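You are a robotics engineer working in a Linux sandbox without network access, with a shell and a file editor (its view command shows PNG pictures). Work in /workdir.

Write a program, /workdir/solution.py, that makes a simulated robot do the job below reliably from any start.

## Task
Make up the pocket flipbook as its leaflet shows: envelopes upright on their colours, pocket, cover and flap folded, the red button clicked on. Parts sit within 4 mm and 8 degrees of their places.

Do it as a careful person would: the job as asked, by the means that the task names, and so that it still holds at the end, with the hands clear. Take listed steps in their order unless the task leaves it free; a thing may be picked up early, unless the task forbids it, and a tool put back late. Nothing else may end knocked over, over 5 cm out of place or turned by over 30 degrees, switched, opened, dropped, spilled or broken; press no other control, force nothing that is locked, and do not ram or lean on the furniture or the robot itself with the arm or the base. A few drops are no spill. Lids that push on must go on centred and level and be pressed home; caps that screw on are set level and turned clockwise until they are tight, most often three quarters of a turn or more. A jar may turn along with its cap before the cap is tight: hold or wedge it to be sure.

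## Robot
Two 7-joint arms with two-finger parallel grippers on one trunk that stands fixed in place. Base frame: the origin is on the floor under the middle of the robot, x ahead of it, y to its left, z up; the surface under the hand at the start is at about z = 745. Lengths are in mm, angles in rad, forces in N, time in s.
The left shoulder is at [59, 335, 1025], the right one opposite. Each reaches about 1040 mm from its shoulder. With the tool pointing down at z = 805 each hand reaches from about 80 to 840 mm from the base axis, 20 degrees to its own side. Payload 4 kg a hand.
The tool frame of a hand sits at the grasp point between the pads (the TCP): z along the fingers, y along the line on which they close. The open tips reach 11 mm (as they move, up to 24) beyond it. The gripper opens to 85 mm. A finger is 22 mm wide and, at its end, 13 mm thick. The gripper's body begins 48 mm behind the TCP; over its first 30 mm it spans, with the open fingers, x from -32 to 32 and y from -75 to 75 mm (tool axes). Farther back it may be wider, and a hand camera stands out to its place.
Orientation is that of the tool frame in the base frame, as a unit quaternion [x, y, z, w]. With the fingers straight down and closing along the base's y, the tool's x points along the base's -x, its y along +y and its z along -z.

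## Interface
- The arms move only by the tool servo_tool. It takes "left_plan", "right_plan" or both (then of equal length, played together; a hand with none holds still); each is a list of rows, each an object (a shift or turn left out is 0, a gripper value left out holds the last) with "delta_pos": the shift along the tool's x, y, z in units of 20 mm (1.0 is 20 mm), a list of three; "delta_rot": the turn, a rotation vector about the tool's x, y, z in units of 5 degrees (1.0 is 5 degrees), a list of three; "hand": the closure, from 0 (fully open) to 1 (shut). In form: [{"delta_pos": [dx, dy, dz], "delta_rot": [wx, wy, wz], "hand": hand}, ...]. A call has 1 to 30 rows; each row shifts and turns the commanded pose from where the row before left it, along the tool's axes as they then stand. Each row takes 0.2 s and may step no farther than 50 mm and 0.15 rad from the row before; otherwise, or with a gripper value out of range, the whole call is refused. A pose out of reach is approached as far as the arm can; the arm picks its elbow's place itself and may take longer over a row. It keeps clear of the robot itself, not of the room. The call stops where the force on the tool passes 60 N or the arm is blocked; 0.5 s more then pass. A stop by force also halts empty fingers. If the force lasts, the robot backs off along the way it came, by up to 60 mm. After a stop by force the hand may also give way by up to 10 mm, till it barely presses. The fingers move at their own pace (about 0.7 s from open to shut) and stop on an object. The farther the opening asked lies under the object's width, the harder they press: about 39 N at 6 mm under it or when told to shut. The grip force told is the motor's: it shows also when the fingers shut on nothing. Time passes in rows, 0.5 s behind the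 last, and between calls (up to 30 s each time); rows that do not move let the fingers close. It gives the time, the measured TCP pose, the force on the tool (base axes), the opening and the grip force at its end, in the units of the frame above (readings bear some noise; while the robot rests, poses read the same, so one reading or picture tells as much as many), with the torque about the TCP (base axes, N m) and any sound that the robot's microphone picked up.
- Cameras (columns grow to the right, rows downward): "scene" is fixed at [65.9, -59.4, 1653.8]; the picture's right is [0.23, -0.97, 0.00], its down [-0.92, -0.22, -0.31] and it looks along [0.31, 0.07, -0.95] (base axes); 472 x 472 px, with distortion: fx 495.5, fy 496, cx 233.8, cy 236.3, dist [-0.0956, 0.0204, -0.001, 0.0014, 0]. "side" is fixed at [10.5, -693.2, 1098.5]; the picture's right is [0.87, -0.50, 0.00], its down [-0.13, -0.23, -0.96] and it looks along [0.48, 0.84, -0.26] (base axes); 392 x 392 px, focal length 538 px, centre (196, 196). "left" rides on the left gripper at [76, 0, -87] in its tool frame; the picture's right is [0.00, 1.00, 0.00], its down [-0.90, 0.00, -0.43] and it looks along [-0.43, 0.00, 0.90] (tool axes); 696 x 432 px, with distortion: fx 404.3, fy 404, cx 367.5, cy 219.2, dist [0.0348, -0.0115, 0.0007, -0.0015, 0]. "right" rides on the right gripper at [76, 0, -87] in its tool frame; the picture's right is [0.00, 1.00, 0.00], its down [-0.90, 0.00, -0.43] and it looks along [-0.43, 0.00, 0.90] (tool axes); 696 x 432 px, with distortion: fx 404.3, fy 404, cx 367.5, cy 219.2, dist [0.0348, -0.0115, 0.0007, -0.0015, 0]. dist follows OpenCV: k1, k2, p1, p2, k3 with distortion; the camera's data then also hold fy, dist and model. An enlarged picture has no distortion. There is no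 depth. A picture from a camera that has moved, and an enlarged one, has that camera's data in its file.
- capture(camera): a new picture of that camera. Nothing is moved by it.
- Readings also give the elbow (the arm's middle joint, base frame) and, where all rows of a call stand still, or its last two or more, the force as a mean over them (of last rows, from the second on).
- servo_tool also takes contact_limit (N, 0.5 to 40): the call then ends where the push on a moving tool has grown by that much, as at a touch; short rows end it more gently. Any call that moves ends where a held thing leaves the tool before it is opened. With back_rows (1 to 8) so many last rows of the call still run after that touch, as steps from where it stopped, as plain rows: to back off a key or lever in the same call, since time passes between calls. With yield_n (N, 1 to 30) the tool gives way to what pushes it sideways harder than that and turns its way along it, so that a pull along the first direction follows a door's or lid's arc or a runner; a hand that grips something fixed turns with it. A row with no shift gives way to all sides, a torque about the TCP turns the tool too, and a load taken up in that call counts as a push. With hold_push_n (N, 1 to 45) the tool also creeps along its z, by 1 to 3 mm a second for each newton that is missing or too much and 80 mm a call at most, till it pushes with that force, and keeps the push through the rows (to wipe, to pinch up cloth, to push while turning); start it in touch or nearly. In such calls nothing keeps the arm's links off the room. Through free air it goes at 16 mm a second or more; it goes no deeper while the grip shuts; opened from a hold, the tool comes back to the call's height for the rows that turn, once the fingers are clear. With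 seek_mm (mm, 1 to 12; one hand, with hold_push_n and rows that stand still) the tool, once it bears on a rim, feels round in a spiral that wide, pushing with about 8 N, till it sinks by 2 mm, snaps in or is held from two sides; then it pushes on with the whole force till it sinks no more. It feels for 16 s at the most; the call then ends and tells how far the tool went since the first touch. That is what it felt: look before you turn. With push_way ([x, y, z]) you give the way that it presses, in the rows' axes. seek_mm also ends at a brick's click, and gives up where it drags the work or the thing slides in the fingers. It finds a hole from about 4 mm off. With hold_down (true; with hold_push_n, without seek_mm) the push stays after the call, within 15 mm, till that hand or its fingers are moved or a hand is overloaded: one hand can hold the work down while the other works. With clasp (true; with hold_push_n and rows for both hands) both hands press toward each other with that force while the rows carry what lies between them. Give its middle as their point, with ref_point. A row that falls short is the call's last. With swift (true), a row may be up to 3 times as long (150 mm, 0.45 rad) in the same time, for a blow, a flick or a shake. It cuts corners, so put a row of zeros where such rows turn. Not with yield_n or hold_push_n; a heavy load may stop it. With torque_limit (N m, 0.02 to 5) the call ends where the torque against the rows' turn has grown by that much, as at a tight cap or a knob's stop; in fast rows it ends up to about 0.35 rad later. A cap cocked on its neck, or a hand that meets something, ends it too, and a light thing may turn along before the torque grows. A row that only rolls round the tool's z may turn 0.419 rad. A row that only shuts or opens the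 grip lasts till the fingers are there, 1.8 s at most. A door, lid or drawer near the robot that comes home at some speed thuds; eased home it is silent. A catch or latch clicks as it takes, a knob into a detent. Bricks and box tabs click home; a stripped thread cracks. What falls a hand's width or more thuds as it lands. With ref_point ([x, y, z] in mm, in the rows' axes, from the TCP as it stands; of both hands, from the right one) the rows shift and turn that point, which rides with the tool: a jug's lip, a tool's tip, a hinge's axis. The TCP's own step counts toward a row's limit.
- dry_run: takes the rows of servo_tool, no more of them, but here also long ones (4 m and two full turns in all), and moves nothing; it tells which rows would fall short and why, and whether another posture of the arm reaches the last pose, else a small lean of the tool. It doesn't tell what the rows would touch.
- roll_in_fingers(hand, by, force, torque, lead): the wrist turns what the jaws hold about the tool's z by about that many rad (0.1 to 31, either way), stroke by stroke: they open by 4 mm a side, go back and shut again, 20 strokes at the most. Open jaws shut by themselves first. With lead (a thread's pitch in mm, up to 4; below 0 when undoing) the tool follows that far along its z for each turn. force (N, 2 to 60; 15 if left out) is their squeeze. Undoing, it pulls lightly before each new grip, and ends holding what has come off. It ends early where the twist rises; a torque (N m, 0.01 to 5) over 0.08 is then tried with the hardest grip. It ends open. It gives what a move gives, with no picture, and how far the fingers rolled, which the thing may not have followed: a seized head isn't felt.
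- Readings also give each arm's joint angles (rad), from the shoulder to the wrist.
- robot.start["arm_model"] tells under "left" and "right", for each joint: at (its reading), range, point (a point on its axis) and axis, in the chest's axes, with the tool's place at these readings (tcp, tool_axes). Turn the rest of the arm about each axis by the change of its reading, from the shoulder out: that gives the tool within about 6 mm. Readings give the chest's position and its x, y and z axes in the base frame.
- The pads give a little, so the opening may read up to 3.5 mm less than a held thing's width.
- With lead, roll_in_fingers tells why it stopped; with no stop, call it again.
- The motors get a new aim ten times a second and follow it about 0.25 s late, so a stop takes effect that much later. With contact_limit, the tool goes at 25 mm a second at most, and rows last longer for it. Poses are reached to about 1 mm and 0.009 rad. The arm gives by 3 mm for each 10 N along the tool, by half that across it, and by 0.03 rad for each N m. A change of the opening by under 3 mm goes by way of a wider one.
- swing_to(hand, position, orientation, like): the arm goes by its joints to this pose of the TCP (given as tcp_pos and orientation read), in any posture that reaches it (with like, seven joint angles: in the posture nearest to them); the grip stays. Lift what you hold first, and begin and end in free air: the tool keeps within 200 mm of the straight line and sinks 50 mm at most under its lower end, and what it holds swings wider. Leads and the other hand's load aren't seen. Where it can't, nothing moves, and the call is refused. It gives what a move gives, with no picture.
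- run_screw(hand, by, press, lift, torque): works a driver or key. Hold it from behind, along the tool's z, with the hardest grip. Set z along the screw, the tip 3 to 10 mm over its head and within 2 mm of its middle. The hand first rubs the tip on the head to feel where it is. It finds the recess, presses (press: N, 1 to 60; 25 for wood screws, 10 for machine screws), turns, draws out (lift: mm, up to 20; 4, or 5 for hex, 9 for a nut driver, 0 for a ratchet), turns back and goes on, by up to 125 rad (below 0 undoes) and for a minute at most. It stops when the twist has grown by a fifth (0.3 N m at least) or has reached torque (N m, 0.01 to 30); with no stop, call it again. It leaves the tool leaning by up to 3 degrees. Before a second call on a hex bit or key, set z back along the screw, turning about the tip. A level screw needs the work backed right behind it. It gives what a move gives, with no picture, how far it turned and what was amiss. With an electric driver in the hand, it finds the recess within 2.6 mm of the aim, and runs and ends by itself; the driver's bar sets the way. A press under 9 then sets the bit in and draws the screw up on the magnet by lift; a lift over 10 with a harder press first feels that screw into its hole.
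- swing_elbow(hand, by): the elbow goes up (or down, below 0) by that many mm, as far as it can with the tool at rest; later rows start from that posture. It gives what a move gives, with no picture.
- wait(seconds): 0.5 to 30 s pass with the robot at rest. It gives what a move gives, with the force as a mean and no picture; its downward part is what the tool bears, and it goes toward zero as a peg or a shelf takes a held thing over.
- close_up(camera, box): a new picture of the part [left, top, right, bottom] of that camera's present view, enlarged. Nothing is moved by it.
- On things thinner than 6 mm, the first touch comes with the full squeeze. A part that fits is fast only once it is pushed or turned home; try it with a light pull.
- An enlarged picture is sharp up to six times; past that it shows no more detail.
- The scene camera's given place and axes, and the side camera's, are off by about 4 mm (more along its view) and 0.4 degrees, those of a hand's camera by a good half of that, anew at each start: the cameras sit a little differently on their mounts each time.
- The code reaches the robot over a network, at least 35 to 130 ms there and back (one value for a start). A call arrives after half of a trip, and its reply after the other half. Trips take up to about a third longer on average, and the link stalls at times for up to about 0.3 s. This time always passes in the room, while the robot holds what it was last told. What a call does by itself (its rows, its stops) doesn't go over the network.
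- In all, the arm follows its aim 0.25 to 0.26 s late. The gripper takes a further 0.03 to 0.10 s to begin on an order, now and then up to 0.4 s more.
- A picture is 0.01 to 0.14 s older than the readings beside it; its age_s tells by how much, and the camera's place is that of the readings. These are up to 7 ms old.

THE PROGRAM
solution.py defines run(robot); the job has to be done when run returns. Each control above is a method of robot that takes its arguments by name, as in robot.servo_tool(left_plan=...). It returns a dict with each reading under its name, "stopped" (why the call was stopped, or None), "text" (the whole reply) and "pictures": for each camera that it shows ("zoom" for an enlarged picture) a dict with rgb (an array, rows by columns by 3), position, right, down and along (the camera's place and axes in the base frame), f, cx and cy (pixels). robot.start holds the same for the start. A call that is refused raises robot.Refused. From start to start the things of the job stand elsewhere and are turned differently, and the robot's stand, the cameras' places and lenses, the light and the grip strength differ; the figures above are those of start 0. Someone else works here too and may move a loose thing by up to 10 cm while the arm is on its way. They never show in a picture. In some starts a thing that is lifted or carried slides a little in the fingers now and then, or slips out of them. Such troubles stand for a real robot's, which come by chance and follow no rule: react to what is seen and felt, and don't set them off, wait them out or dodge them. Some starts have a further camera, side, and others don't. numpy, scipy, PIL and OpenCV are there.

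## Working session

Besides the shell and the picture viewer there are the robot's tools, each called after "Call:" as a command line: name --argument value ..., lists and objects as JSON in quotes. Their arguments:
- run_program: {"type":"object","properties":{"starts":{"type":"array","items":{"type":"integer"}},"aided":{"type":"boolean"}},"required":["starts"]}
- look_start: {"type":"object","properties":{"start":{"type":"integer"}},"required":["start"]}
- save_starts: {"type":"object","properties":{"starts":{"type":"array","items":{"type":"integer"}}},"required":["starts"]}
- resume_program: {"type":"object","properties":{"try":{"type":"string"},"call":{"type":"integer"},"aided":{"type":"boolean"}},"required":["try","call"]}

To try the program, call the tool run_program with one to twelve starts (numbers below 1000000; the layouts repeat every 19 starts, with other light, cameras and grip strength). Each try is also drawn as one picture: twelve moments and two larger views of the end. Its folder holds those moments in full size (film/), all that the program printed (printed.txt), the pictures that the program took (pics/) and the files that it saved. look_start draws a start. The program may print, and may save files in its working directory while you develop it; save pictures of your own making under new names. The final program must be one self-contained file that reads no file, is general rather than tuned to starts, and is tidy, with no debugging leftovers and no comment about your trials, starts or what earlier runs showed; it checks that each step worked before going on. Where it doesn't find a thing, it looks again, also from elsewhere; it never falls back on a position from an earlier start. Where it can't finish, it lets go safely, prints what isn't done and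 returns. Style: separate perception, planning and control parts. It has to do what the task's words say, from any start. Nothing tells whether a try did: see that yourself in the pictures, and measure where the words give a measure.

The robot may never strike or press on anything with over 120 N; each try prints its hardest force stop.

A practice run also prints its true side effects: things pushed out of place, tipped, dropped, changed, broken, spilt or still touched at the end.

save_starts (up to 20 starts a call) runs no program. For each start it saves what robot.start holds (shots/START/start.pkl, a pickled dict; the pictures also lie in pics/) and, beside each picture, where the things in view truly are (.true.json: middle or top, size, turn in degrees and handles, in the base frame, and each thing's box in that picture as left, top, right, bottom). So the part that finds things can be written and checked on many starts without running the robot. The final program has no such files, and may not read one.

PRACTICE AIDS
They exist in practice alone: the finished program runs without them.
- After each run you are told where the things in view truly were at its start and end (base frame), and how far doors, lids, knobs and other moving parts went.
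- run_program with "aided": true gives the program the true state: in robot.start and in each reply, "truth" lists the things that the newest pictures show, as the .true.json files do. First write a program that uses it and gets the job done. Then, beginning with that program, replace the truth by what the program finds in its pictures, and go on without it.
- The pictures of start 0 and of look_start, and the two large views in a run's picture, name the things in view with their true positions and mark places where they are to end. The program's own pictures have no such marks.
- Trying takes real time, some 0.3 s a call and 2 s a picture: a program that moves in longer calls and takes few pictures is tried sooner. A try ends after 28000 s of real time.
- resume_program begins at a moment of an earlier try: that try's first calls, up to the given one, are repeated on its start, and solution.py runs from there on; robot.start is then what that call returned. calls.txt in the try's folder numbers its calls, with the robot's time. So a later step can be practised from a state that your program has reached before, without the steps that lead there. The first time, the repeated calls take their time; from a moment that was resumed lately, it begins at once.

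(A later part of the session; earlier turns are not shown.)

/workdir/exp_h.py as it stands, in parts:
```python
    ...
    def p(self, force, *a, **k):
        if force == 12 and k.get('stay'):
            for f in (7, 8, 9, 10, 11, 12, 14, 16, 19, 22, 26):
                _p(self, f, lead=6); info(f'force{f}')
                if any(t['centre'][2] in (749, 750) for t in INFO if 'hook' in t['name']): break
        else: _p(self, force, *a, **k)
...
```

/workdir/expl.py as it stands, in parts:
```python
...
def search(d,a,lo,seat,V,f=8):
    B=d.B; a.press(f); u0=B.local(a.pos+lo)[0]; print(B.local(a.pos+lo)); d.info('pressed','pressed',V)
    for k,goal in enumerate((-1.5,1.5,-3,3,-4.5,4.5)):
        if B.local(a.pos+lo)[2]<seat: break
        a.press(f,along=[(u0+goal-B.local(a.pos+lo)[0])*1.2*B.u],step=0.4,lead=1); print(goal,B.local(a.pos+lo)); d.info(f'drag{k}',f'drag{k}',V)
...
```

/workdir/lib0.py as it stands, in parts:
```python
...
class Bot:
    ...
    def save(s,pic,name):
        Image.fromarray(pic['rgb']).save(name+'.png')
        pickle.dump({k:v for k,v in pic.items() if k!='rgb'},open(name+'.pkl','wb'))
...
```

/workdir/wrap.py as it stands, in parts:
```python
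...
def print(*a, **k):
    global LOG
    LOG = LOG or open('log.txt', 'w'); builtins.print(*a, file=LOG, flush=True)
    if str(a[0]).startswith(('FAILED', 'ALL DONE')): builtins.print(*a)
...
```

View /tmp/ends120.png

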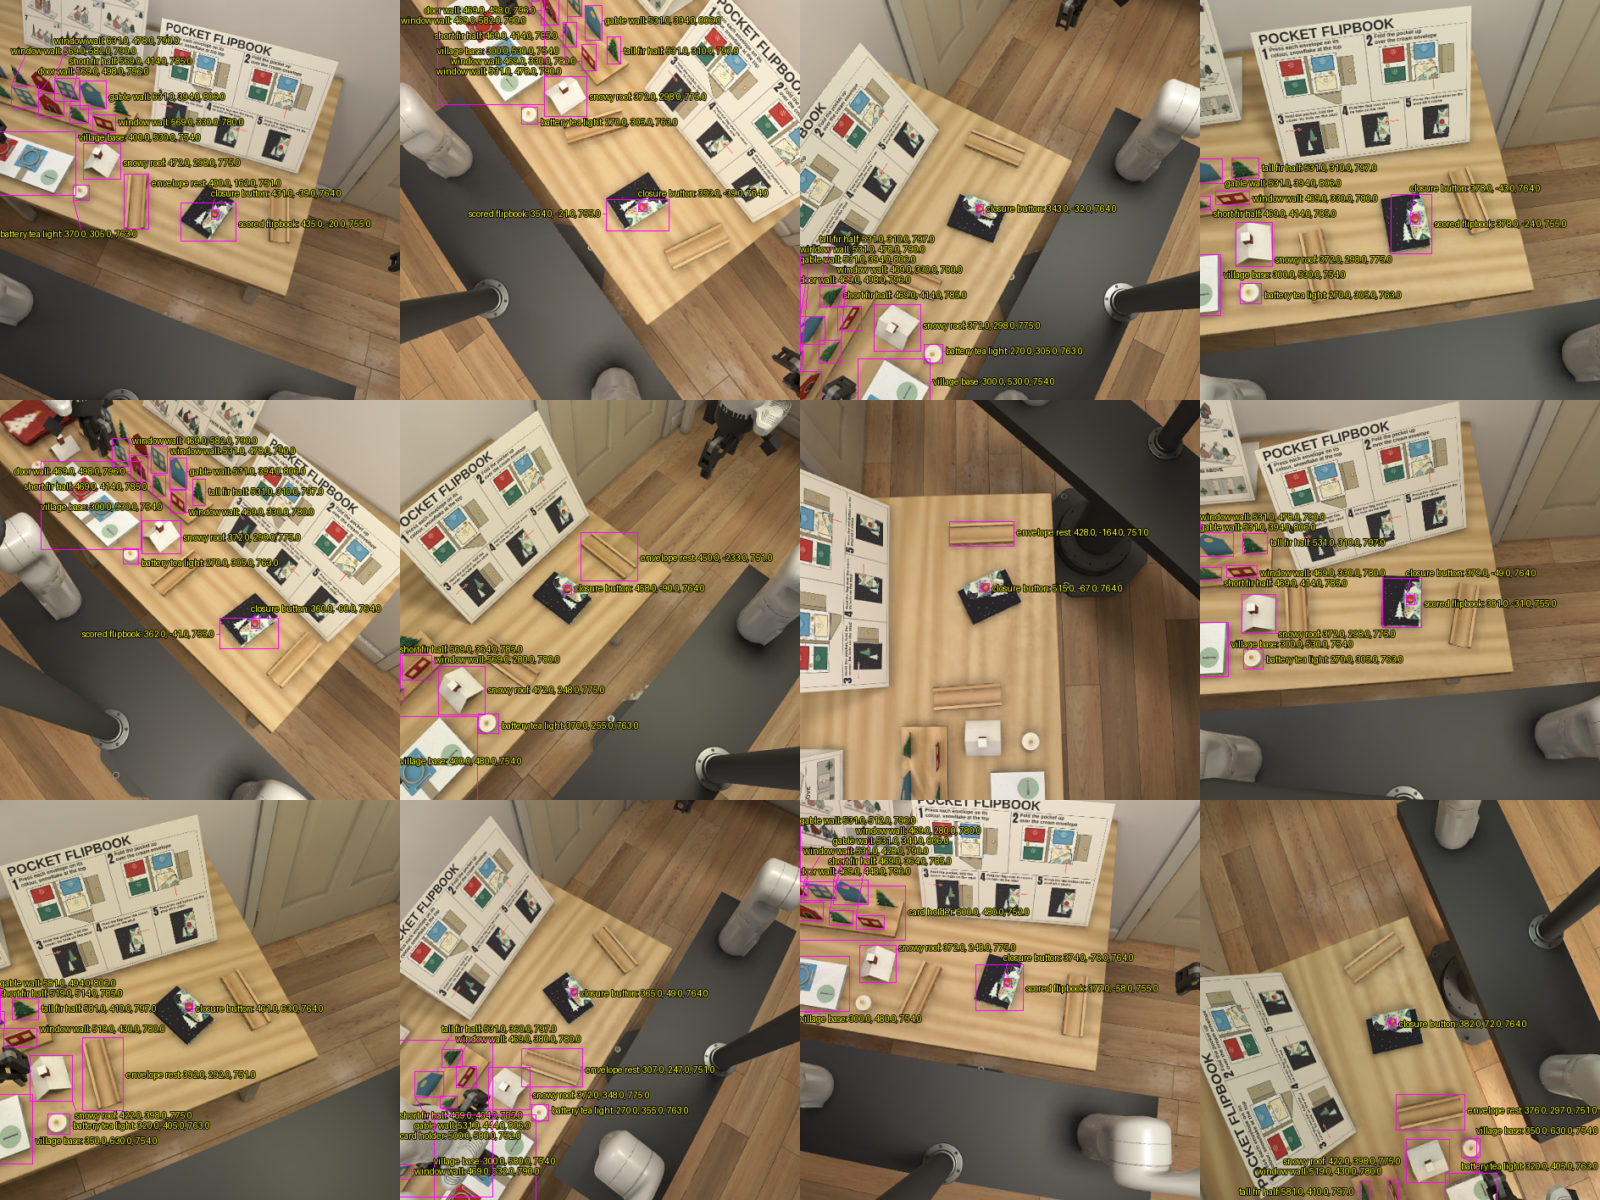

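```bash
cd /workdir && cat exp_t.py && for d in runs/118_*; do echo "== $d"; cat $d/printed.txt | cut -c1-220 | head -30; done | head -220
```

```text
import sys
_play = Arm.play
def play(self, rows, **k):
    r = _play(self, rows, **k); f = sys._getframe(1); names = []
    while f: names.append(f.f_code.co_name); f = f.f_back
    if 'square_gusset' in names:
        o = J.left; tip = self.pos + 24 * self.rot[:, 2]
        builtins.print('  FINE square_gusset r', np.round(J.book.local(tip), 2).tolist(), 'other', np.round(J.book.local(o.pos)[:2], 2).tolist(), 'F', np.round(self.force @ J.book.rot, 1).tolist(), end=' ', file=LOG)
        if np.any(rows[0].get('delta_rot', 0)) and np.linalg.norm(rows[0]['delta_rot']) > 0.03 or len(rows) > 6: info('fine', r=60)
        else: builtins.print('   # fine g0 p0', file=LOG)
    elif 'sweep_pocket' in names and 'lift_pocket' not in names: info('sweep', r=60)
    return r
Arm.play = play
== runs/118_start258
ALL DONE 333 688.9
== runs/118_start260
ALL DONE 339 689.0
== runs/118_start261
ALL DONE 332 699.9
== runs/118_start262
ALL DONE 334 674.9
== runs/118_start263
ALL DONE 317 607.0
== runs/118_start264
ALL DONE 319 589.1
== runs/118_start265
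ALL DONE 312 545.0
== runs/118_start266
ALL DONE 325 589.1
== runs/118_start267
ALL DONE 301 583.1
== runs/118_start268
ALL DONE 367 768.3
== runs/118_start269
ALL DONE 331 648.9
== runs/118_start270
ALL DONE 334 641.3
```

```bash
cd /workdir && cat src/d_hand.py | head -260; grep -n -E "GUSSET|CENTRING|_RUBS|POCKET_|BOOK_HOLD|SPINE_" src/d_plan.py
```

```text
def box_points(x, y, z, gap):
    grids = [np.linspace(a, b, int(abs(b - a) / gap) + 2) for a, b in (x, y, z)]
    points = np.stack(np.meshgrid(*grids, indexing="ij"), -1)
    shell = np.ones(points.shape[:3], bool)
    shell[1:-1, 1:-1, 1:-1] = False
    return points[shell]


def tube_points(radius, z, gap):
    angles = np.linspace(0, 2 * np.pi, int(2 * np.pi * radius / gap))
    return np.array([[radius * np.cos(a), radius * np.sin(a), k]
                     for a in angles for k in np.linspace(*z, int(abs(z[1] - z[0]) / gap) + 2)])


@lru_cache(None)
def hand_points(width):
    """Points on the skin of the gripper, its camera and the wrist, in the tool's axes."""
    tip, half = tip_reach(width), width / 2
    finger = np.vstack([
        box_points((-11, 11), (half, half + PAD), (tip - 38, tip), 4),
        box_points((-11, 11), (half + PAD, half + 13), (tip - 38, tip - 6.5), 4),
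        box_points((-14.5, 14.5), (half, min(half + 33, 75)), (tip - 61, tip - 33), 7),
        box_points((-19, 19), (0, half / 2 + 17), (-70, tip - 58), 8),
        box_points((-14, 14), (58, 75), (-70, -33), 7),
        box_points((-14, 14), (40, 70), (-95, -70), 8)])
    return np.vstack([
        finger, finger * [1, -1, 1], box_points((-19, 19), (-42, 42), (-100, -50), 10),
        tube_points(38, (-165, -98), 12), tube_points(42, (-260, -165), 14), tube_points(50, (-360, -260), 16),
        box_points((-55, -30), (-18, 18), (-122, -80), 10), box_points((65, 100), (-16, 16), (-118, -82), 9),
        box_points((35, 70), (-6, 6), (-125, -103), 10), box_points((35, 80), (-50, 50), (-163, -135), 12)])


def skin(pose, width):
    return pose[0] + hand_points(round(width)) @ pose[1].T
61:POCKET_SIDE, COVER_SIDE, SWEEP_SIDE, FLAP_SIDE, FLAP_HOLD_SIDE = 33.0, 30.0, 42.0, -22.0, -37.0
62:POCKET_AXES, SWEEP_AXES = tool(75, 32, 0), tool(-7, 32, 173)
63:BOOK_HOLD = pressing([-4, 35, 4], tool(0, 25, 180))
65:POCKET_CREASE = fork(np.array([28, -106.5, 0]), tool(90, 8, 270), 24, POCKET)
66:POCKET_START = pressing([POCKET_SIDE, -119.5, 2.5], tool(75, 12, 0))
67:POCKET_STAND, POCKET_SWEEP = (
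72:POCKET_HOLD = pressing([28, -31, 5], POCKET_AXES)
73:POCKET_TIP_HOLD = pressing([50, -40, 4], POCKET_AXES)
74:POCKET_LEAVE = [pressing(point, POCKET_AXES) for point in ([56, -42, 6], [66, -42, 16], [72, -35, 18], [72, 20, 18])]
75:FLAP_HOLD = pressing([72, 20, 1], POCKET_AXES)
83:SPINE_BEND = [pinching(*state) for state in ((6, 104), (30, 100), (55, 100), (80, 100), (52, 98))]
85:SPINE_PEAK = COVER.point(95, 0, 0, COVER_SIDE, 0)
93:COVER_RUBS, FLAP_RUBS = (1.5, 3, 4.5, 6, 8), (-1, -2, -3, 1.5, 3)
94:COVER_CENTRING, FLAP_CENTRING = (3.5, -2.3), (-5.8,)
95:GUSSET_TRAVEL = 4.8
137:    return [("left", 0, [BOOK_HOLD, COVER_HOLD]), ("left", 64, [COVER_CREASE]), ("left", 50, [COVER_FORK]),
138:            ("right", 0, [POCKET_START, POCKET_HOLD, FLAP_HOLD]), ("right", 44, [FLAP_CREASE, FLAP_UPRIGHT]),
```

```bash
cd /workdir && ls runs/118_start258; for d in runs/118_*; do echo "== $d"; grep -h "FINE" $d/*.txt $d/*.log 2>/dev/null | sed -e 's/FINE square_gusset//' | cut -c1-170; done | head -60
```

```text
calls.txt
film
film.png
i190_sweep_side.png
i191_sweep_scene.png
i194_fine_side.png
i195_fine_scene.png
i203_fine_side.png
i204_fine_scene.png
i206_sweep_side.png
i207_sweep_scene.png
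i209_sweep_side.png
i210_sweep_scene.png
i212_sweep_side.png
i213_sweep_scene.png
i219_done6_side.png
i220_done6_scene.png
i258_done7_side.png
i259_done7_scene.png
i293_done8_side.png
i294_done8_scene.png
i322_done9_side.png
i323_done9_scene.png
i332_done10_side.png
i333_done10_scene.png
log.txt
pics
printed.txt
solution.py
state0.pkl
state1.pkl
state10.pkl
state2.pkl
state3.pkl
state4.pkl
state5.pkl
state6.pkl
state7.pkl
state8.pkl
state9.pkl
v003_scene.pkl
v003_scene.png
v005_left.pkl
v005_left.png
v007_left.pkl
v007_left.png
v009_left.pkl
v009_left.png
v012_right.pkl
v012_right.png
v014_right.pkl
v014_right.png
v016_right.pkl
v016_right.png
v018_scene.pkl
v018_scene.png
v020_left.pkl
v020_left.png
v022_left.pkl
v022_left.png
v025_right.pkl
v025_right.png
v027_right.pkl
v027_right.png
v030_left.pkl
v030_left.png
v033_left.pkl
v033_left.png
v041_right.pkl
v041_right.png
v046_left.pkl
v046_left.png
v048_left.pkl
v048_left.png
v057_left.pkl
v057_left.png
v059_left.pkl
v059_left.png
v066_left.pkl
v066_left.png
v074_left.pkl
v074_left.png
v076_left.pkl
v076_left.png
v085_left.pkl
v085_left.png
v087_left.pkl
v087_left.png
v095_left.pkl
v095_left.png
v104_right.pkl
v104_right.png
v106_right.pkl
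v106_right.png
v113_right.pkl
v113_right.png
v115_right.pkl
v115_right.png
v123_right.pkl
v123_right.png
v132_left.pkl
v132_left.png
v134_left.pkl
v134_left.png
v141_left.pkl
v141_left.png
v143_left.pkl
v143_left.png
v150_left.pkl
v150_left.png
v158_left.pkl
v158_left.png
v162_right.pkl
v162_right.png
v166_left.pkl
v166_left.png
v173_right.pkl
v173_right.png
v178_left.pkl
v178_left.png
v218_left.pkl
v218_left.png
v261_left.pkl
v261_left.png
v262_left.pkl
v262_left.png
v276_left.pkl
v276_left.png
v277_left.pkl
v277_left.png
v290_left.pkl
v290_left.png
v299_left.pkl
v299_left.png
v301_left.pkl
v301_left.png
v313_left.pkl
v313_left.png
v314_left.pkl
v314_left.png
v330_right.pkl
v330_right.png
== runs/118_start258
   r [24.46, -83.12, 2.53] other [-6.7, 35.62] F [-1.3, -0.2, 0.9]    # fine g0 p0
   r [24.6, -75.32, 2.53] other [-6.7, 35.62] F [-0.5, -6.8, 1.9]    # fine g9 p98 s0 c4 w1 f22 [0.5 0.7 0. ] -0.3 0 (r41.8 v31.8 n2.4 t-0) (r43.6 v-30.3 n2.2 t-0)
   r [25.04, -74.62, 3.82] other [-6.52, 36.33] F [0.3, -6.2, -0.9]    # fine g0 p0
   r [25.39, -73.66, 5.13] other [-6.42, 36.33] F [-0.6, -5.9, 0.4]    # fine g0 p0
   r [25.51, -72.93, 5.62] other [-6.42, 36.33] F [-0.9, -4.9, 0.4]    # fine g0 p0
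   r [25.37, -71.83, 6.42] other [-6.42, 36.33] F [-1.2, -2.8, 0.3]    # fine g0 p0
   r [25.36, -71.63, 6.42] other [-6.43, 36.43] F [0.1, -3.6, -0.9]    # fine g0 p0
   r [25.24, -70.94, 6.52] other [-6.43, 36.43] F [-1.5, -3.7, -0.8]    # fine g0 p0
   r [25.72, -69.38, 5.73] other [-6.33, 36.43] F [0.2, -3.5, -3.0]    # fine g106 p-3 s0 c4 w1 f22 [1.5 1.8 0. ] 0.7 0 (r41.2 v32.4 n2.4 t-0) (r44.1 v-29.7 n2.2 t-0)
== runs/118_start260
   r [23.75, -83.35, 2.64] other [-7.41, 35.19] F [-0.8, 0.1, 0.2]    # fine g0 p0
   r [23.44, -76.6, 2.54] other [-7.42, 35.29] F [-0.4, -7.0, 1.6]    # fine g9 p97 s0 c4 w1 f22 [ 1.4 -0.3  0. ] 0.3 0 (r42.0 v31.6 n2.4 t-0) (r42.7 v-29.6 n2.4 t-0)
   r [24.29, -75.93, 3.24] other [-6.98, 36.12] F [-0.6, -5.8, -0.2]    # fine g0 p0
   r [24.44, -75.12, 4.52] other [-6.98, 36.12] F [-0.2, -5.8, 0.2]    # fine g0 p0
   r [24.19, -74.44, 5.32] other [-6.99, 36.22] F [1.9, -5.5, 1.5]    # fine g0 p0
   r [24.37, -72.55, 6.42] other [-6.99, 36.22] F [1.4, -4.1, 1.6]    # fine g0 p0
   r [24.21, -71.86, 6.62] other [-6.99, 36.22] F [0.1, -3.8, -0.8]    # fine g0 p0
   r [24.31, -71.22, 6.12] other [-6.89, 36.23] F [-0.5, -3.9, -1.2]    # fine g97 p4 s0 c4 w1 f22 [1.3 0.7 0. ] 0.3 0 (r40.9 v30.6 n2.5 t-0) (r41.7 v-30.6 n2.5 t-0)
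   r [24.54, -70.77, 5.76] other [-6.89, 36.23] F [0.7, -2.9, -2.2]    # fine g99 p2 s0 c4 w1 f22 [1.3 0.7 0. ] 0.3 0 (r40.9 v30.6 n2.5 t-0) (r41.7 v-30.6 n2.5 t-0)
== runs/118_start261
   r [23.47, -83.68, 2.41] other [-7.52, 35.4] F [0.4, 0.4, -1.3]    # fine g0 p0
   r [22.95, -77.17, 2.41] other [-7.51, 35.5] F [0.6, -6.9, 1.8]    # fine g8 p98 s0 c4 w0 f22 [ 1.6 -0.5  0. ] -0.1 0 (r40.6 v31.5 n2.4 t-0) (r41.9 v-30.6 n2.3 t-0)
   r [24.05, -76.32, 3.11] other [-6.86, 36.26] F [0.4, -4.3, -1.9]    # fine g0 p0
   r [23.86, -75.34, 4.3] other [-6.76, 36.25] F [-0.3, -6.0, 0.8]    # fine g0 p0
   r [24.04, -74.18, 5.7] other [-6.76, 36.25] F [1.4, -5.9, 1.0]    # fine g0 p0
   r [23.95, -73.73, 6.0] other [-6.76, 36.25] F [1.9, -4.1, 1.3]    # fine g0 p0
   r [24.01, -73.28, 6.1] other [-6.76, 36.25] F [0.4, -3.0, -0.9]    # fine g0 p0
   r [24.02, -72.64, 6.6] other [-6.76, 36.25] F [0.3, -4.9, -0.4]    # fine g0 p0
   r [24.02, -71.75, 6.14] other [-6.76, 36.25] F [-0.7, -4.0, -0.9]    # fine g92 p10 s0 c4 w0 f22 [1.7 0.4 0. ] -0.1 0 (r40.7 v30.5 n2.3 t-0) (r41.0 v-31.6 n2.3 t-0)
== runs/118_start262
   r [24.55, -83.4, 2.52] other [-7.0, 36.73] F [0.7, -0.5, -0.1]    # fine g0 p0
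   r [24.78, -75.59, 2.32] other [-6.95, 37.14] F [0.3, -5.1, 2.0]    # fine g9 p98 s0 c4 w0 f22 [0.2 1.  0. ] 0.1 0 (r41.9 v29.8 n2.3 t-0) (r42.7 v-29.7 n2.2 t-0)
   r [25.01, -74.79, 3.11] other [-6.91, 37.65] F [1.8, -4.4, -1.2]    # fine g0 p0
   r [24.95, -74.13, 4.01] other [-6.83, 37.76] F [2.0, -5.7, -1.1]    # fine g0 p0
   r [25.21, -72.66, 5.6] other [-6.83, 37.76] F [1.5, -5.2, 1.9]    # fine g0 p0
   r [25.19, -72.08, 5.91] other [-6.83, 37.76] F [1.2, -4.5, 0.6]    # fine g0 p0
   r [25.1, -72.19, 5.91] other [-6.84, 37.86] F [0.1, -4.1, 1.1]    # fine g0 p0
   r [25.25, -70.96, 6.41] other [-6.84, 37.86] F [1.5, -4.0, -0.4]    # fine g0 p0
   r [25.27, -70.22, 6.12] other [-6.84, 37.86] F [0.9, -2.9, -2.3]    # fine g95 p8 s0 c4 w0 f22 [0.1 2.  0. ] 0.1 0 (r40.9 v30.0 n2.4 t-0) (r41.6 v-30.6 n2.3 t-0)
== runs/118_start263
   r [23.7, -83.05, 2.52] other [-7.71, 35.91] F [-0.4, 1.0, 1.3]    # fine g0 p0
   r [24.22, -75.47, 2.72] other [-7.12, 36.62] F [0.9, -4.8, 1.5]    # fine g7 p99 s0 c4 w0 f22 [0.5 1.5 0. ] -0.5 0 (r40.5 v31.5 n2.3 t0) (r41.7 v-30.6 n2.2 t-0)
   r [24.22, -75.31, 3.21] other [-7.12, 36.62] F [0.9, -6.2, 0.0]    # fine g0 p0
   r [24.41, -74.06, 4.51] other [-6.99, 37.05] F [1.1, -6.4, -0.1]    # fine g0 p0
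   r [24.43, -73.48, 5.51] other [-7.0, 37.15] F [2.1, -4.8, 0.1]    # fine g0 p0
   r [24.34, -72.28, 6.41] other [-7.0, 37.15] F [2.4, -4.3, 0.5]    # fine g0 p0
   r [24.25, -71.95, 6.62] other [-7.0, 37.15] F [1.7, -3.7, 0.7]    # fine g0 p0
   r [24.25, -71.41, 6.62] other [-7.0, 37.15] F [0.8, -4.0, -1.5]    # fine g0 p0
   r [24.24, -69.93, 6.47] other [-7.0, 37.15] F [0.7, -4.8, -0.9]    # fine g95 p7 s0 c4 w0 f22 [1.5 1.7 0. ] -0.5 0 (r41.5 v31.4 n2.2 t0) (r41.7 v-30.6 n2.2 t-0)
== runs/118_start264
   r [24.22, -81.94, 2.51] other [-7.92, 35.98] F [-0.5, -0.6, 0.2]    # fine g0 p0
   r [24.73, -74.75, 2.52] other [-7.43, 36.92] F [0.9, -6.1, 0.8]    # fine g8 p97 s0 c4 w0 f22 [1.4 1.8 0. ] -0.2 0 (r39.8 v30.9 n2.6 t-0) (r40.8 v-31.2 n2.5 t-0)
   r [25.12, -73.53, 2.91] other [-7.47, 37.94] F [0.6, -5.8, -0.6]    # fine g0 p0
   r [25.11, -72.43, 4.61] other [-7.47, 37.94] F [0.8, -5.6, 0.9]    # fine g0 p0
   r [25.11, -71.67, 5.52] other [-7.47, 37.94] F [-0.8, -4.8, 0.3]    # fine g0 p0
   r [25.07, -71.21, 5.91] other [-7.47, 37.94] F [1.2, -3.9, 0.5]    # fine g0 p0
   r [25.2, -70.46, 6.11] other [-7.47, 37.94] F [1.9, -4.5, -1.4]    # fine g0 p0
   r [25.06, -69.87, 6.41] other [-7.47, 37.94] F [2.6, -5.1, 2.2]    # fine g0 p0
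   r [24.74, -69.25, 6.15] other [-7.47, 37.94] F [1.4, -3.9, -1.4]    # fine g92 p10 s0 c4 w0 f22 [2.1 3.  0. ] -0.2 0 (r40.7 v30.6 n2.5 t-0) (r41.7 v-31.5 n2.4 t-0)
```

```bash
cd /workdir && sed -n 1,215p src/e_ctl.py; sed -n 40,100p src/d_plan.py
```

```text
# ======================================================================== control

def closure(width):
    return float(np.clip(1 - width / FULL_OPEN, 0, 1))


class Arm:
    """One arm: keeps the pose that was commanded and turns waypoints into rows."""

    def __init__(self, robot, name, readings):
        self.robot, self.name, self.readings = robot, name, readings
        self.model = Kinematics(robot.start["arm_model"][name], np.array(readings["chest position"]))
        self.clicked = False
        self.sync()

    @property
    def pos(self):
        return np.array(self.readings[self.name + "_tcp_pos"], float)

    @property
    def rot(self):
        return Rotation.from_quat(self.readings[self.name + "_orientation"]).as_matrix()

    @property
    def force(self):
        return np.array(self.readings[self.name + "_ft_force"], float)

    @property
    def torque(self):
        return np.array(self.readings[self.name + "_moment"], float)

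    @property
    def width(self):
        return float(self.readings[self.name + "_gripper_width"])

    @property
    def squeeze(self):
        return float(self.readings[self.name + "_finger_force"])

    @property
    def joints(self):
        return np.array(self.readings[self.name + "_joint angles"], float)

    @property
    def tip(self):
        """Where the shut fingers are lowest."""
        return self.pos + lowest_tip(self.aim_rot)

    def holds(self, width):
        return -1.3 < self.width - width < 3 and self.squeeze > 2.5

    def sync(self):
        self.aim, self.aim_rot = self.pos, self.rot

    def trim(self):
        """With the hand unloaded, take out part of the drift that pressing leaves between command and pose."""
        self.aim = (self.aim + self.pos) / 2

    def rows(self, way, step, turn_step):
        pos, rot, rows = self.aim, self.aim_rot, []
        for goal, goal_rot in way:
            spin = Rotation.from_matrix(rot.T @ goal_rot).as_rotvec()
            count = max(1, int(np.ceil(max(np.linalg.norm(goal - pos) / step, np.linalg.norm(spin) / turn_step))))
            for _ in range(count):
                rows.append({"delta_pos": (rot.T @ (goal - pos) / count / 20).tolist(),
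                             "delta_rot": (np.degrees(spin / count) / 5).tolist()})
                rot = rot @ Rotation.from_rotvec(spin / count).as_matrix()
            pos = goal
        return rows

    def play(self, rows, **limits):
        """Run rows; True if they were stopped before their end."""
        for first in range(0, len(rows), 30):
            reply = self.robot.servo_tool(**{self.name + "_plan": rows[first:first + 30]}, **limits)
            self.readings.update(reply)
            self.clicked |= any(sound in reply["text"].partition("heard:")[2] for sound in ("snap", "click"))
            if reply["stopped"] or self.name + " hand out of reach" in reply["text"]:
                self.sync()
                return True
        return False

    def follow(self, way, step=40.0, turn_step=0.12, width=None, rest=0, **limits):
        rows = self.rows(way, step, turn_step) + [{} for _ in range(rest)]
        if width is not None:
            rows[0]["hand"] = closure(width)
        self.aim, self.aim_rot = way[-1]
        return self.play(rows, **limits)

    def go(self, pose, **options):
        return self.follow([pose], **options)

    def shift(self, by, **options):
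        return self.go((self.aim + by, self.aim_rot), **options)

    def settle(self, pose, within=0.6, **options):
        """Go to a pose in free air, and take out the error with which it was reached."""
        self.go(pose, **options)
        for _ in range(3):
            error = pose[0] - self.pos
            if np.linalg.norm(error) < within:
                break
            self.shift(0.7 * error)

    def touch(self, by, limit, step=2.0):
        """Move in a line until something is felt; True if it was."""
        start, rot, line = self.aim, self.aim_rot, unit(by)
        felt = self.shift(by, step=step, contact_limit=limit)
        if felt:
            self.aim, self.aim_rot = start + line * ((self.pos - start) @ line), rot
        return felt

    def press(self, force, way=-UP, along=(), turned=0.0, step=3.0, lead=3, stay=False):
        """Push with a force while moving through the shifts `along`; with `stay` the push lasts after the call."""
        start, rot = self.aim, self.aim_rot
        end, end_rot = start + (along[-1] if len(along) else 0), turn(UP, turned) @ rot
        rows = [{} for _ in range(lead)] + self.rows([(start + by, end_rot) for by in along], step, 0.035)
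        self.play(rows, hold_push_n=force, push_way=(rot.T @ way).tolist(), **({"hold_down": True} if stay else {}))
        give = 0.15 + 0.15 * (rot[:, 2] @ way) ** 2
        self.aim, self.aim_rot = end + way * ((self.pos - end) @ way - give * (self.force @ way)), end_rot

    def rub(self, force, way, distance):
        """Bear down and move along the work by a measured distance."""
        start = self.pos
        for _ in range(3):
            missing = distance - (self.pos - start) @ way
            if missing * np.sign(distance) > 0.2:
                self.press(force, along=[missing * way], step=0.8, lead=1)

    def hold(self, force, depth=16.0):
        """Feel for the work below, and keep bearing down on it."""
        self.touch(-depth * UP, 3)
        self.press(force, stay=True)

    def rock(self, side, degrees, **options):
        """Turn the hand about the tip of the finger on one side, so that the other finger rises."""
        pivot = self.aim + self.aim_rot @ [0, side * (self.width / 2 + PAD), tip_reach(self.width)]
        spin = turn(self.aim_rot[:, 0], side * degrees)
        self.go((pivot + spin @ (self.aim - pivot), spin @ self.aim_rot), **options)

    def level(self):
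        """Bear on the ground with open fingers, and rock the hand about the one that carries till both do."""
        self.press(4, self.aim_rot[:, 2], lead=5)
        torque = self.torque @ self.rot[:, 0]
        if abs(torque) > 0.1:
            side = -np.sign(torque)
            slant = max(0.0, -side * np.degrees(self.rot[2, 1]))
            self.rock(side, -3 - slant, turn_step=0.004, torque_limit=0.7 * abs(torque))
            self.press(4, self.aim_rot[:, 2], lead=4)

    def grip(self, width):
        self.play([{"hand": closure(width)}, {}])

    def swing(self, pose, joints):
        """Go to a pose by the joints; True if it was reached."""
        self.readings.update(self.robot.swing_to(
            hand=self.name, position=pose[0].tolist(), orientation=Rotation.from_matrix(pose[1]).as_quat().tolist(),
            like=joints.tolist()))
        reached = np.linalg.norm(self.pos - pose[0]) < 10
        self.aim, self.aim_rot = pose if reached else (self.pos, self.rot)
        return reached


class Body:
    """Both arms, moved through the air clear of each other and of the room."""

    def __init__(self, robot, room):
        readings = dict(robot.start)
        self.robot = robot
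        self.arms = {hand: Arm(robot, hand, readings) for hand in HANDS}
        self.planner = Planner({hand: arm.model for hand, arm in self.arms.items()}, room)

    def beside(self, arm):
        """The space that the other arm takes up."""
        other = self.arms["right" if arm.name == "left" else "left"]
        return cKDTree(other.model.body(other.joints, other.width))

    def rise(self, arm, height=50.0):
        """Draw the fingers back along their line till they are this high."""
        missing = TABLE + height - skin((arm.pos, arm.rot), arm.width)[:, 2].min()
        if missing > 3:
            arm.go(backed((arm.pos, arm.aim_rot), missing / max(0.5, -arm.aim_rot[2, 2])), step=15)

    def travel(self, arm, poses, width=None):
        """Go to the first of the poses, in a posture that suits them all."""
        self.rise(arm)
        if width is not None and abs(width - arm.width) > 1.5:
            arm.grip(width)
        for _ in range(3):
            joints = arm.joints
            for way in self.planner.routes(arm.name, joints, arm.width, poses, self.beside(arm)):
                try:
                    if all(arm.swing(pose, posture) for pose, posture in way):
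                        return
                except self.robot.Refused:
                    pass
                if np.abs(arm.joints - joints).max() > 0.02:
                    break
            else:
                break
        raise Failed(f"the {arm.name} arm found no free way")

    def approach(self, arm, pose, width, then=(), above=8.0):
        """Travel to a pose, and come down along the fingers to just above it."""
        self.travel(arm, [backed(raised(pose, above), 70), pose, *then], width)
        arm.go(raised(pose, above), step=20)

    def park(self, arm):
        pose = parked(arm.model)
        if np.linalg.norm(arm.pos - pose[0]) > 20:
            self.travel(arm, [pose])

    def make_way(self, hand, free=HANDS):
        """The arm of this hand, with the other one parked if it is free."""
    """An upright pose above a point, with the camera toward an azimuth."""
    return np.array([*point[:2], TABLE + height]), tool(azimuth + 90)


def parked(model):
    return looking_at([330, 430 * model.outward], 180, 275)


def calibration_poses(outward, turned):
    """Poses over the book, in its frame: the camera on the hand's own side, upright and leaning, and then in front."""
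    side = 90 + 95 * outward + turned
    return [(np.array([-30, 0, 135]), tool(side + 90)), backed(tips_at([-30, 0, 0], tool(side + 90, 22, side)), 80),
            (np.array([-30, 0, 135]), tool(5 * outward + turned))]


def flap_axes(azimuth):
    """The right hand's axes as it lays the flap down and holds it, leaning far out of the button's way."""
    return tool(azimuth + 112, 40, azimuth)


# The hands' axes, places and ways at the book, in its frame. A panel's state is (strip's angle, panel's angle).
POCKET_SIDE, COVER_SIDE, SWEEP_SIDE, FLAP_SIDE, FLAP_HOLD_SIDE = 33.0, 30.0, 42.0, -22.0, -37.0
POCKET_AXES, SWEEP_AXES = tool(75, 32, 0), tool(-7, 32, 173)
BOOK_HOLD = pressing([-4, 35, 4], tool(0, 25, 180))

POCKET_CREASE = fork(np.array([28, -106.5, 0]), tool(90, 8, 270), 24, POCKET)
POCKET_START = pressing([POCKET_SIDE, -119.5, 2.5], tool(75, 12, 0))
POCKET_STAND, POCKET_SWEEP = (
    [pressing(POCKET.point(strip, *place) - 13.5 * V, tool(75, lean, 0)) for *place, lean in way]
    for strip, way in (
        (10, ((90, 18, 33, 12), (120, 20, 33, 12), (140, 24, 33, 12), (90, 18, 33, 12), (90, 2, 33, 12))),
        (90, ((105, 12, 32, 14), (120, 22, 30, 22), (135, 30, 28, 30), (150, 37, 28, 32), (166, 44, 28, 32)))))
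POCKET_HOLD = pressing([28, -31, 5], POCKET_AXES)
POCKET_TIP_HOLD = pressing([50, -40, 4], POCKET_AXES)
POCKET_LEAVE = [pressing(point, POCKET_AXES) for point in ([56, -42, 6], [66, -42, 16], [72, -35, 18], [72, 20, 18])]
FLAP_HOLD = pressing([72, 20, 1], POCKET_AXES)

COVER_CREASE = fork(np.array([-141, COVER_SIDE, 0]), tool(0, 8, 180), 64, COVER)
COVER_RETURN, COVER_RAISE = (
    [fork(COVER.point(0, angle, reach, COVER_SIDE), tool(0, 25, 180), 50, COVER) for angle, reach in way]
    for way in (((55, 102), (30, 100), (6, 92)), ((10, 72), (25, 66), (40, 62), (52, 58))))
COVER_FORK = COVER_RETURN[-1]
COVER_RAISE.append(pinching(10, 86))
SPINE_BEND = [pinching(*state) for state in ((6, 104), (30, 100), (55, 100), (80, 100), (52, 98))]
PINCHED_ROOT = COVER_RAISE[-1][1].T @ (COVER.point(10, 86, 0, COVER_SIDE, 0) - COVER_RAISE[-1][0])
SPINE_PEAK = COVER.point(95, 0, 0, COVER_SIDE, 0)
COVER_ROUND, COVER_SWEEP, COVER_LAND = (
    [behind(COVER, SWEEP_AXES, *state, SWEEP_SIDE) for state in way] for way in (
        ((50, 80, 103), (50, 55, 100), (50, 52, 66), (50, 70, 54), (55, 90, 52)),
        ((62, 105, 52), (66, 115, 50), (72, 125, 48), (78, 135, 45), (84, 145, 41), (88, 152, 39), (92, 158, 37),
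         (94, 162, 37)),
        ((94, 163, 27), (95, 175, 27), (95, 190, 27))))
COVER_HOLD = pressing([-14, SWEEP_SIDE, 10], SWEEP_AXES)
COVER_RUBS, FLAP_RUBS = (1.5, 3, 4.5, 6, 8), (-1, -2, -3, 1.5, 3)
COVER_CENTRING, FLAP_CENTRING = (3.5, -2.3), (-5.8,)
GUSSET_TRAVEL = 4.8
COVER_PRESS = 9.0  # Much more, or a corner of the finger instead of its level edge, unhooks the envelope underneath.

PIN_LOOKS = [tips_at([u, v, 80], tool(roll, 20, 0)) for u, v, roll in ((65, -12, 75), (60, -35, 50), (80, -12, 75))]
FLAP_CREASE, FLAP_FOOT, FLAP_UPRIGHT = (fork(np.array([u, FLAP_SIDE, z]), tool(0, 16, 0), 44, FLAP)
                                        for u, z in ((95.5, 0), (58, 4), (43, 10)))
```

```bash
cd /workdir && cat > /tmp/g.py <<'E'
import re,glob,sys,numpy as np
for d in sorted(sum([glob.glob(f'runs/{r}_*') for r in sys.argv[1:]],[])):
    try: T=open(d+'/log.txt').read().splitlines()
    except: continue
    R=[];sw=[]
    for l in T:
        m=re.search(r'FINE square_gusset r (\[.*?\]) other (\[.*?\]) F (\[.*?\])\s+# fine g(-?\d+) p(-?\d+)',l)
        if m: R.append((eval(m[1]),eval(m[2]),eval(m[3]),int(m[4]),int(m[5])))
        m=re.search(r'# (sweep|done\d+) g(-?\d+) p(-?\d+)',l)
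        if m and R: sw.append(f'{m[2]}/{m[3]}')
    if len(R)<3: continue
    v0=R[1][0][1]-R[1][1][1]
    print(d[5:], 'g0',R[1][3],R[1][4],'F0',R[1][2][1],'|',' '.join(f"{r[0][1]-r[1][1]-v0:.1f}z{r[0][2]-R[1][0][2]:.1f}"+(f"(g{r[3]} p{r[4]} F{r[2][1]},{r[2][2]})" if r[3] else '') for r in R[2:]),'|',' '.join(sw))
E
python /tmp/g.py 114 115 118
```

```text
114_start20 g0 7 99 F0 -6.9 | -0.3z0.8 0.8z2.0 1.2z2.8 2.2z3.7 2.8z3.9 2.9z3.9 4.0z3.4(g93 p9 F-4.6,-1.9) | 81/82 86/94 87/94 88/93
114_start22 g0 7 100 F0 -6.6 | 0.2z0.8 0.3z1.3 1.2z2.7 2.6z3.9 3.0z4.1 3.7z3.8(g85 p17 F-4.0,-1.1) 4.2z3.6(g89 p12 F-3.3,-2.5) | 80/86 85/96 86/96 87/94
114_start23 g0 9 97 F0 -5.6 | 0.2z0.1 1.0z1.9 1.9z3.0 2.6z3.5 2.8z3.6 3.9z3.9 | 70/94 73/107 73/108 73/108
114_start25 g0 8 99 F0 -5.6 | 0.0z0.5 -0.4z0.8 0.3z2.1 0.7z2.9 1.7z3.6 3.0z4.1 3.6z3.9(g87 p15 F-3.8,-0.8) 4.3z3.8(g94 p7 F-3.8,-1.1) | 85/81 88/93 89/92 93/88
114_start27 g0 6 100 F0 -6.5 | -0.2z0.6 0.5z1.9 0.9z2.4 1.8z3.6 2.8z3.8 3.6z4.0 3.7z4.0(g86 p17 F-3.6,-2.0) 3.5z3.9(g86 p16 F-2.8,-1.9) 4.1z4.0(g92 p8 F-3.4,-2.3) | 83/80 90/91 90/92 89/92
114_start29 g0 8 98 F0 -7.7 | 0.1z0.5 0.4z0.9 1.5z2.8 2.2z3.7 3.6z4.0 3.9z3.8(g82 p22 F-4.4,-0.8) 4.0z3.5(g84 p19 F-2.4,-0.5) | 74/92 76/105 77/104 80/101
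114_start31 g0 7 99 F0 -7.2 | 0.0z0.6 0.5z2.0 1.4z3.0 2.2z3.8 2.3z3.8 2.8z4.1 3.1z4.0 3.8z3.7(g81 p22 F-3.7,-2.1) 3.7z3.7(g82 p19 F-3.6,-2.4) 4.3z3.7(g86 p14 F-2.9,-1.8) | 78/87 81/100 81/100 81/100
114_start35 g0 10 96 F0 -6.3 | 0.1z0.4 1.5z2.8 1.7z3.0 2.5z3.4 3.0z3.8 4.1z3.3(g90 p12 F-3.9,-1.4) | 78/85 84/97 84/97 85/97
115_start20 g0 6 101 F0 -5.7 | 0.1z0.8 0.8z1.3 1.3z2.7 2.3z3.4 3.9z3.9 4.3z3.6(g87 p17 F-3.8,0.2) | 75/89 79/102 80/101 80/101
115_start21 g0 10 96 F0 -6.4 | -0.0z0.8 0.8z2.2 1.4z3.0 3.3z3.8 4.5z3.5(g93 p9 F-3.7,-2.2) | 82/82 90/91 90/91 90/91
115_start22 g0 8 99 F0 -4.9 | 0.0z0.9 0.4z1.5 1.3z3.0 2.7z3.7 3.1z3.9 4.2z4.1 4.4z4.0(g93 p11 F-3.3,-0.7) | 82/83 87/94 88/94 89/92
115_start23 g0 10 96 F0 -6.7 | 0.0z0.3 0.8z2.2 1.7z3.4 2.6z3.8 3.6z3.8 3.8z3.9(g87 p16 F-3.6,-1.2) 3.9z4.1(g87 p14 F-3.7,-2.2) 4.1z3.7(g89 p11 F-3.0,-2.3) 4.4z3.8(g90 p8 F-3.5,-1.5) | 85/80 87/94 87/94 88/93
115_start25 g0 8 98 F0 -6.8 | 0.2z0.2 0.3z0.6 0.9z1.3 1.9z3.2 3.2z3.8 4.4z3.3(g93 p9 F-4.9,-0.9) | 82/83 87/94 88/93 92/89
115_start26 g0 7 99 F0 -7.1 | 0.1z0.8 0.8z2.7 2.4z3.6 3.3z4.1 3.9z3.4(g88 p14 F-3.7,0.5) 4.1z3.4(g91 p9 F-5.0,-0.2) 4.5z3.3(g94 p6 F-3.8,-0.8) | 86/78 91/90 91/90 91/90
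115_start27 g0 7 99 F0 -5.2 | -0.1z0.6 0.5z2.0 1.2z2.8 2.7z3.9 3.0z4.2 3.1z3.9 3.4z4.0 4.5z3.7(g95 p7 F-4.5,-2.1) | 84/80 88/93 89/92 89/92
115_start29 g0 8 98 F0 -5.9 | 0.1z0.5 0.2z0.9 1.3z2.9 3.4z4.0 4.9z3.6(g93 p9 F-4.7,-0.5) | 82/85 86/95 87/94 90/91
115_start30 g0 9 97 F0 -6.1 | 0.3z1.4 1.2z2.5 2.7z3.5 3.3z3.6 4.9z3.3(g94 p8 F-4.4,-0.7) | 83/80 88/93 89/92 89/92
115_start31 g0 6 100 F0 -5.3 | -0.2z0.4 0.5z1.8 2.1z3.5 2.8z3.9 4.1z4.1 4.1z4.0(g87 p18 F-3.2,-0.4) 3.9z3.6(g86 p18 F-2.7,0.3) 4.1z3.5(g87 p15 F-3.1,-0.9) 4.1z3.6(g88 p13 F-3.1,-1.9) 4.0z3.6(g88 p12 F-2.8,-1.8) 4.3z3.7(g89 p10 F-3.2,-0.9) | 83/80 88/93 88/93 88/93
115_start33 g0 5 101 F0 -6.9 | -0.1z0.9 0.4z1.7 1.2z3.2 2.6z3.9 3.1z4.1 3.2z4.1 4.0z4.2 4.5z3.9(g97 p6 F-3.5,-1.6) | 86/77 91/90 91/90 93/88
115_start35 g0 8 99 F0 -6.2 | 0.2z0.5 0.8z2.4 2.2z3.4 3.0z4.0 3.3z4.0 4.2z3.5(g89 p14 F-3.7,-0.6) 4.5z3.6(g94 p7 F-3.0,-2.0) | 84/80 88/93 88/93 89/92
118_start258 g0 9 98 F0 -6.8 | -0.0z1.3 1.0z2.6 1.7z3.1 2.8z3.9 2.9z3.9 3.6z4.0 5.1z3.2(g106 p-3 F-3.5,-3.0) | 95/68 103/78 104/77 107/74 110/69 110/69 110/69
118_start260 g0 9 97 F0 -7.0 | -0.2z0.7 0.6z2.0 1.2z2.8 3.1z3.9 3.8z4.1 4.4z3.6(g97 p4 F-3.9,-1.2) 4.9z3.2(g99 p2 F-2.9,-2.2) | 90/75 94/87 95/86 98/84 99/81 99/81 99/81
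118_start261 g0 8 98 F0 -6.9 | 0.1z0.7 1.1z1.9 2.2z3.3 2.7z3.6 3.1z3.7 3.8z4.2 4.7z3.7(g92 p10 F-4.0,-0.9) | 82/83 86/96 86/95 88/93 88/91 88/92 88/92
118_start262 g0 9 98 F0 -5.1 | 0.3z0.8 0.8z1.7 2.3z3.3 2.9z3.6 2.7z3.6 3.9z4.1 4.7z3.8(g95 p8 F-2.9,-2.3) | 84/79 90/91 90/91 92/89 92/88 92/88 92/88
118_start263 g0 7 99 F0 -4.8 | 0.2z0.5 1.0z1.8 1.5z2.8 2.7z3.7 3.0z3.9 3.5z3.9 5.0z3.7(g95 p7 F-4.8,-0.9) | 86/79 89/92 89/92 90/91 90/90 90/90 90/90
118_start264 g0 8 97 F0 -6.1 | 0.2z0.4 1.3z2.1 2.1z3.0 2.5z3.4 3.3z3.6 3.9z3.9 4.5z3.6(g92 p10 F-3.9,-1.4) 4.7z3.6(g93 p8 F-3.4,-2.0) | 85/79 92/89 92/89 92/89 90/89 90/89 90/89
118_start265 g0 6 101 F0 -6.1 | 0.5z0.7 1.7z2.6 2.0z3.0 2.4z3.7 2.6z3.8 3.3z3.9 4.6z4.2 | 75/90 78/103 78/103 78/104 75/104 75/104 75/104
118_start266 g0 5 100 F0 -5.2 | -0.1z0.4 0.2z2.1 1.1z2.7 2.2z3.8 2.1z3.9 3.2z4.2 3.3z4.2 4.0z4.5 4.7z4.1(g98 p4 F-3.7,-1.0) | 87/80 91/90 91/90 93/88 93/86 94/86 94/86
118_start267 g0 5 101 F0 -6.9 | -0.0z0.8 0.2z1.6 0.9z2.6 1.8z3.5 3.4z3.9 3.6z4.0 5.3z3.6(g105 p-3 F-4.1,-1.1) | 94/70 100/81 100/81 102/78 105/75 105/75 105/75
118_start268 g0 7 99 F0 -5.4 | 0.1z0.6 0.6z2.1 2.2z3.6 2.5z3.7 3.0z4.0 3.2z4.0 4.0z3.9 4.7z3.9(g94 p8 F-3.4,-1.5) | 84/80 87/94 87/94 88/93 86/94 86/94 86/94
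118_start269 g0 8 98 F0 -7.8 | 0.3z0.5 0.7z1.3 0.9z2.3 3.0z3.5 3.1z3.6 3.1z3.6 4.2z4.0 5.0z3.7(g97 p7 F-4.1,-1.1) | 86/78 91/90 92/90 94/87 96/84 96/84 96/84
118_start270 g0 8 98 F0 -4.9 | 0.5z1.1 1.3z2.7 2.4z3.3 3.0z3.6 3.3z3.8 4.1z4.1 4.3z4.1(g91 p13 F-3.1,-0.6) 4.8z3.8(g97 p5 F-4.1,-1.7) | 88/76 92/89 93/88 94/87 94/85 94/86 94/86
```

```bash
cd /workdir && python - <<'E'
from PIL import Image
import glob
fs=sorted(glob.glob('runs/118_start258/i*_fine_*.png'))+sorted(glob.glob('runs/118_start260/i*_fine_*.png'))[:4]
ims=[Image.open(f).convert('RGB') for f in fs]
print([(f,i.size) for f,i in zip(fs,ims)])
W=Image.new('RGB',(1600,800))
for k,im in enumerate(ims[:8]): W.paste(im.resize((400,400)),(400*(k%4),400*(k//4)))
W.save('/tmp/fine.png')
E
sed -n 1,40p src/d_plan.py; grep -n -A12 "^def tool\|^def lowest_tip\|^def tips_at" src/*.py | cut -d- -f2- | head -60; cat exp_s.py
```

```text
[('runs/118_start258/i194_fine_side.png', (392, 392)), ('runs/118_start258/i195_fine_scene.png', (472, 472)), ('runs/118_start258/i203_fine_side.png', (392, 392)), ('runs/118_start258/i204_fine_scene.png', (472, 472)), ('runs/118_start260/i204_fine_side.png', (392, 392)), ('runs/118_start260/i205_fine_scene.png', (472, 472)), ('runs/118_start260/i212_fine_side.png', (392, 392)), ('runs/118_start260/i213_fine_scene.png', (472, 472))]


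def fork(point, axes, width, fold):
    """The pose of open fingers whose outer one, seen from the book, has its inner tip at a point."""
    return point - axes @ [0, np.sign(axes[:, 1] @ fold.out) * width / 2, tip_reach(width)], axes


def behind(fold, axes, strip_angle, angle, reach, side):
    """The pose in which the shut fingers touch a panel's outside."""
    tips = np.array([[x, y, z] for x in (-9, 9) for y, z in ((-5, 24), (5, 24), (-12.5, 17.5), (12.5, 17.5))])
    depth = ((tips @ axes.T - lowest_tip(axes)) @ fold.along(angle + 90)).max()
    return pressing(fold.point(strip_angle, angle, reach, side, -0.5 - depth), axes)


def pinching(strip_angle, angle):
    """The pose in which the fingers pinch the raised cover."""
    return tips_at(COVER.point(strip_angle, angle, 50, COVER_SIDE, 1.6), tool(0, 90 - angle, 180))


def over_button(point, azimuth, lean):
    """The pose that holds the button with its foot at a point; the wrist and its camera lean toward the azimuth."""
    return tips_at(np.asarray(point, float) + 4.8 * UP, tool(azimuth + 90, lean, azimuth))


def over_envelope(roll=0, pitch=0, aside=0):
    """The pose that grips an envelope, in its frame, with the tips just under it; and the opening that it then has."""
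    span, axes = ENVELOPE[roll // 90 % 2], tool(roll, pitch, 90)
    return tips_at(aside * axes[:, 0] - GRIP_DEPTH * UP, axes, span), span


def finger_room(pose, span, play, ground):
    """How far each finger could go under an envelope's underside, standing this wide of it, till it met the ground."""
    x, y, z = ((ground - pose[0]) @ pose[1]).T
    beyond = np.array([-y, y]) - (span + play) / 2
    room = z - tip_reach(span) + GRIP_DEPTH + 6.5 * (beyond > PAD + 1)
    return np.where((np.abs(x) < 12.5) & (beyond > 1) & (beyond < 14), room, 4).min(1).clip(max=4)


def looking_at(point, azimuth, height=135.0):
    """An upright pose above a point, with the camera toward an azimuth."""
src/c_kin.py:5:def tool(roll=0.0, lean=0.0, toward=0.0):
6-    """Tool axes. Roll 0 closes along u with the camera toward -v; the wrist leans toward an azimuth."""
7-    return turn(heading(toward + 90), lean) @ turn(UP, 90 + roll) @ np.diag([-1.0, 1.0, -1.0])
8-
9-
10-def tip_reach(width):
11-    """How far the fingertips stand out beyond the TCP at this opening."""
12-    return float(np.interp(width, [0, 20, 43, 60, 73, 85], [24, 24, 22.1, 19, 15.3, 10.8]))
13-
14-
src/c_kin.py:15:def tips_at(point, axes, width=0.0):
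16-    """The pose that has the middle between the fingertips at a point."""
17-    return np.asarray(point, float) - axes[:, 2] * tip_reach(width), axes
18-
19-
src/c_kin.py:20:def lowest_tip(axes):
21-    """From the TCP to the lowest spot of the shut fingertips."""
22-    corners = np.array([[x, y, tip_reach(0)] for x in (-8, 8) for y in (-PAD, PAD)]) @ axes.T
23-    return corners[corners[:, 2] < corners[:, 2].min() + 0.3].mean(0)
24-
25-
26-def pressing(point, axes):
27-    """The pose in which the shut fingers bear on a point from above."""
28-    return np.asarray(point, float) - lowest_tip(axes), axes
29-
30-
31-def raised(pose, by):
32-    return pose[0] + by * UP, pose[1]

import sys
_play = Arm.play
def play(self, rows, **k):
    r = _play(self, rows, **k); f = sys._getframe(1); names = []
    while f: names.append(f.f_code.co_name); f = f.f_back
    if 'square_gusset' in names:
        o = J.left; tip = self.pos + 24 * self.rot[:, 2]
        builtins.print('  FINE square_gusset r', np.round(J.book.local(tip), 2).tolist(), 'other', np.round(J.book.local(o.pos)[:2], 2).tolist(), 'F', np.round(self.force @ J.book.rot, 1).tolist(), end=' ', file=LOG)
        if np.any(rows[0].get('delta_rot', 0)) and np.linalg.norm(rows[0]['delta_rot']) > 0.03 or len(rows) > 6: info('fine', r=60)
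        else: builtins.print('   # fine g0 p0', file=LOG)
    elif 'sweep_pocket' in names and 'lift_pocket' not in names: info('sweep', r=60)
    return r
Arm.play = play
def experiment(J):
    J.finder.survey(); J.make_room(); J.put_envelope('cream'); J.fold_pocket(); info('done6')
```

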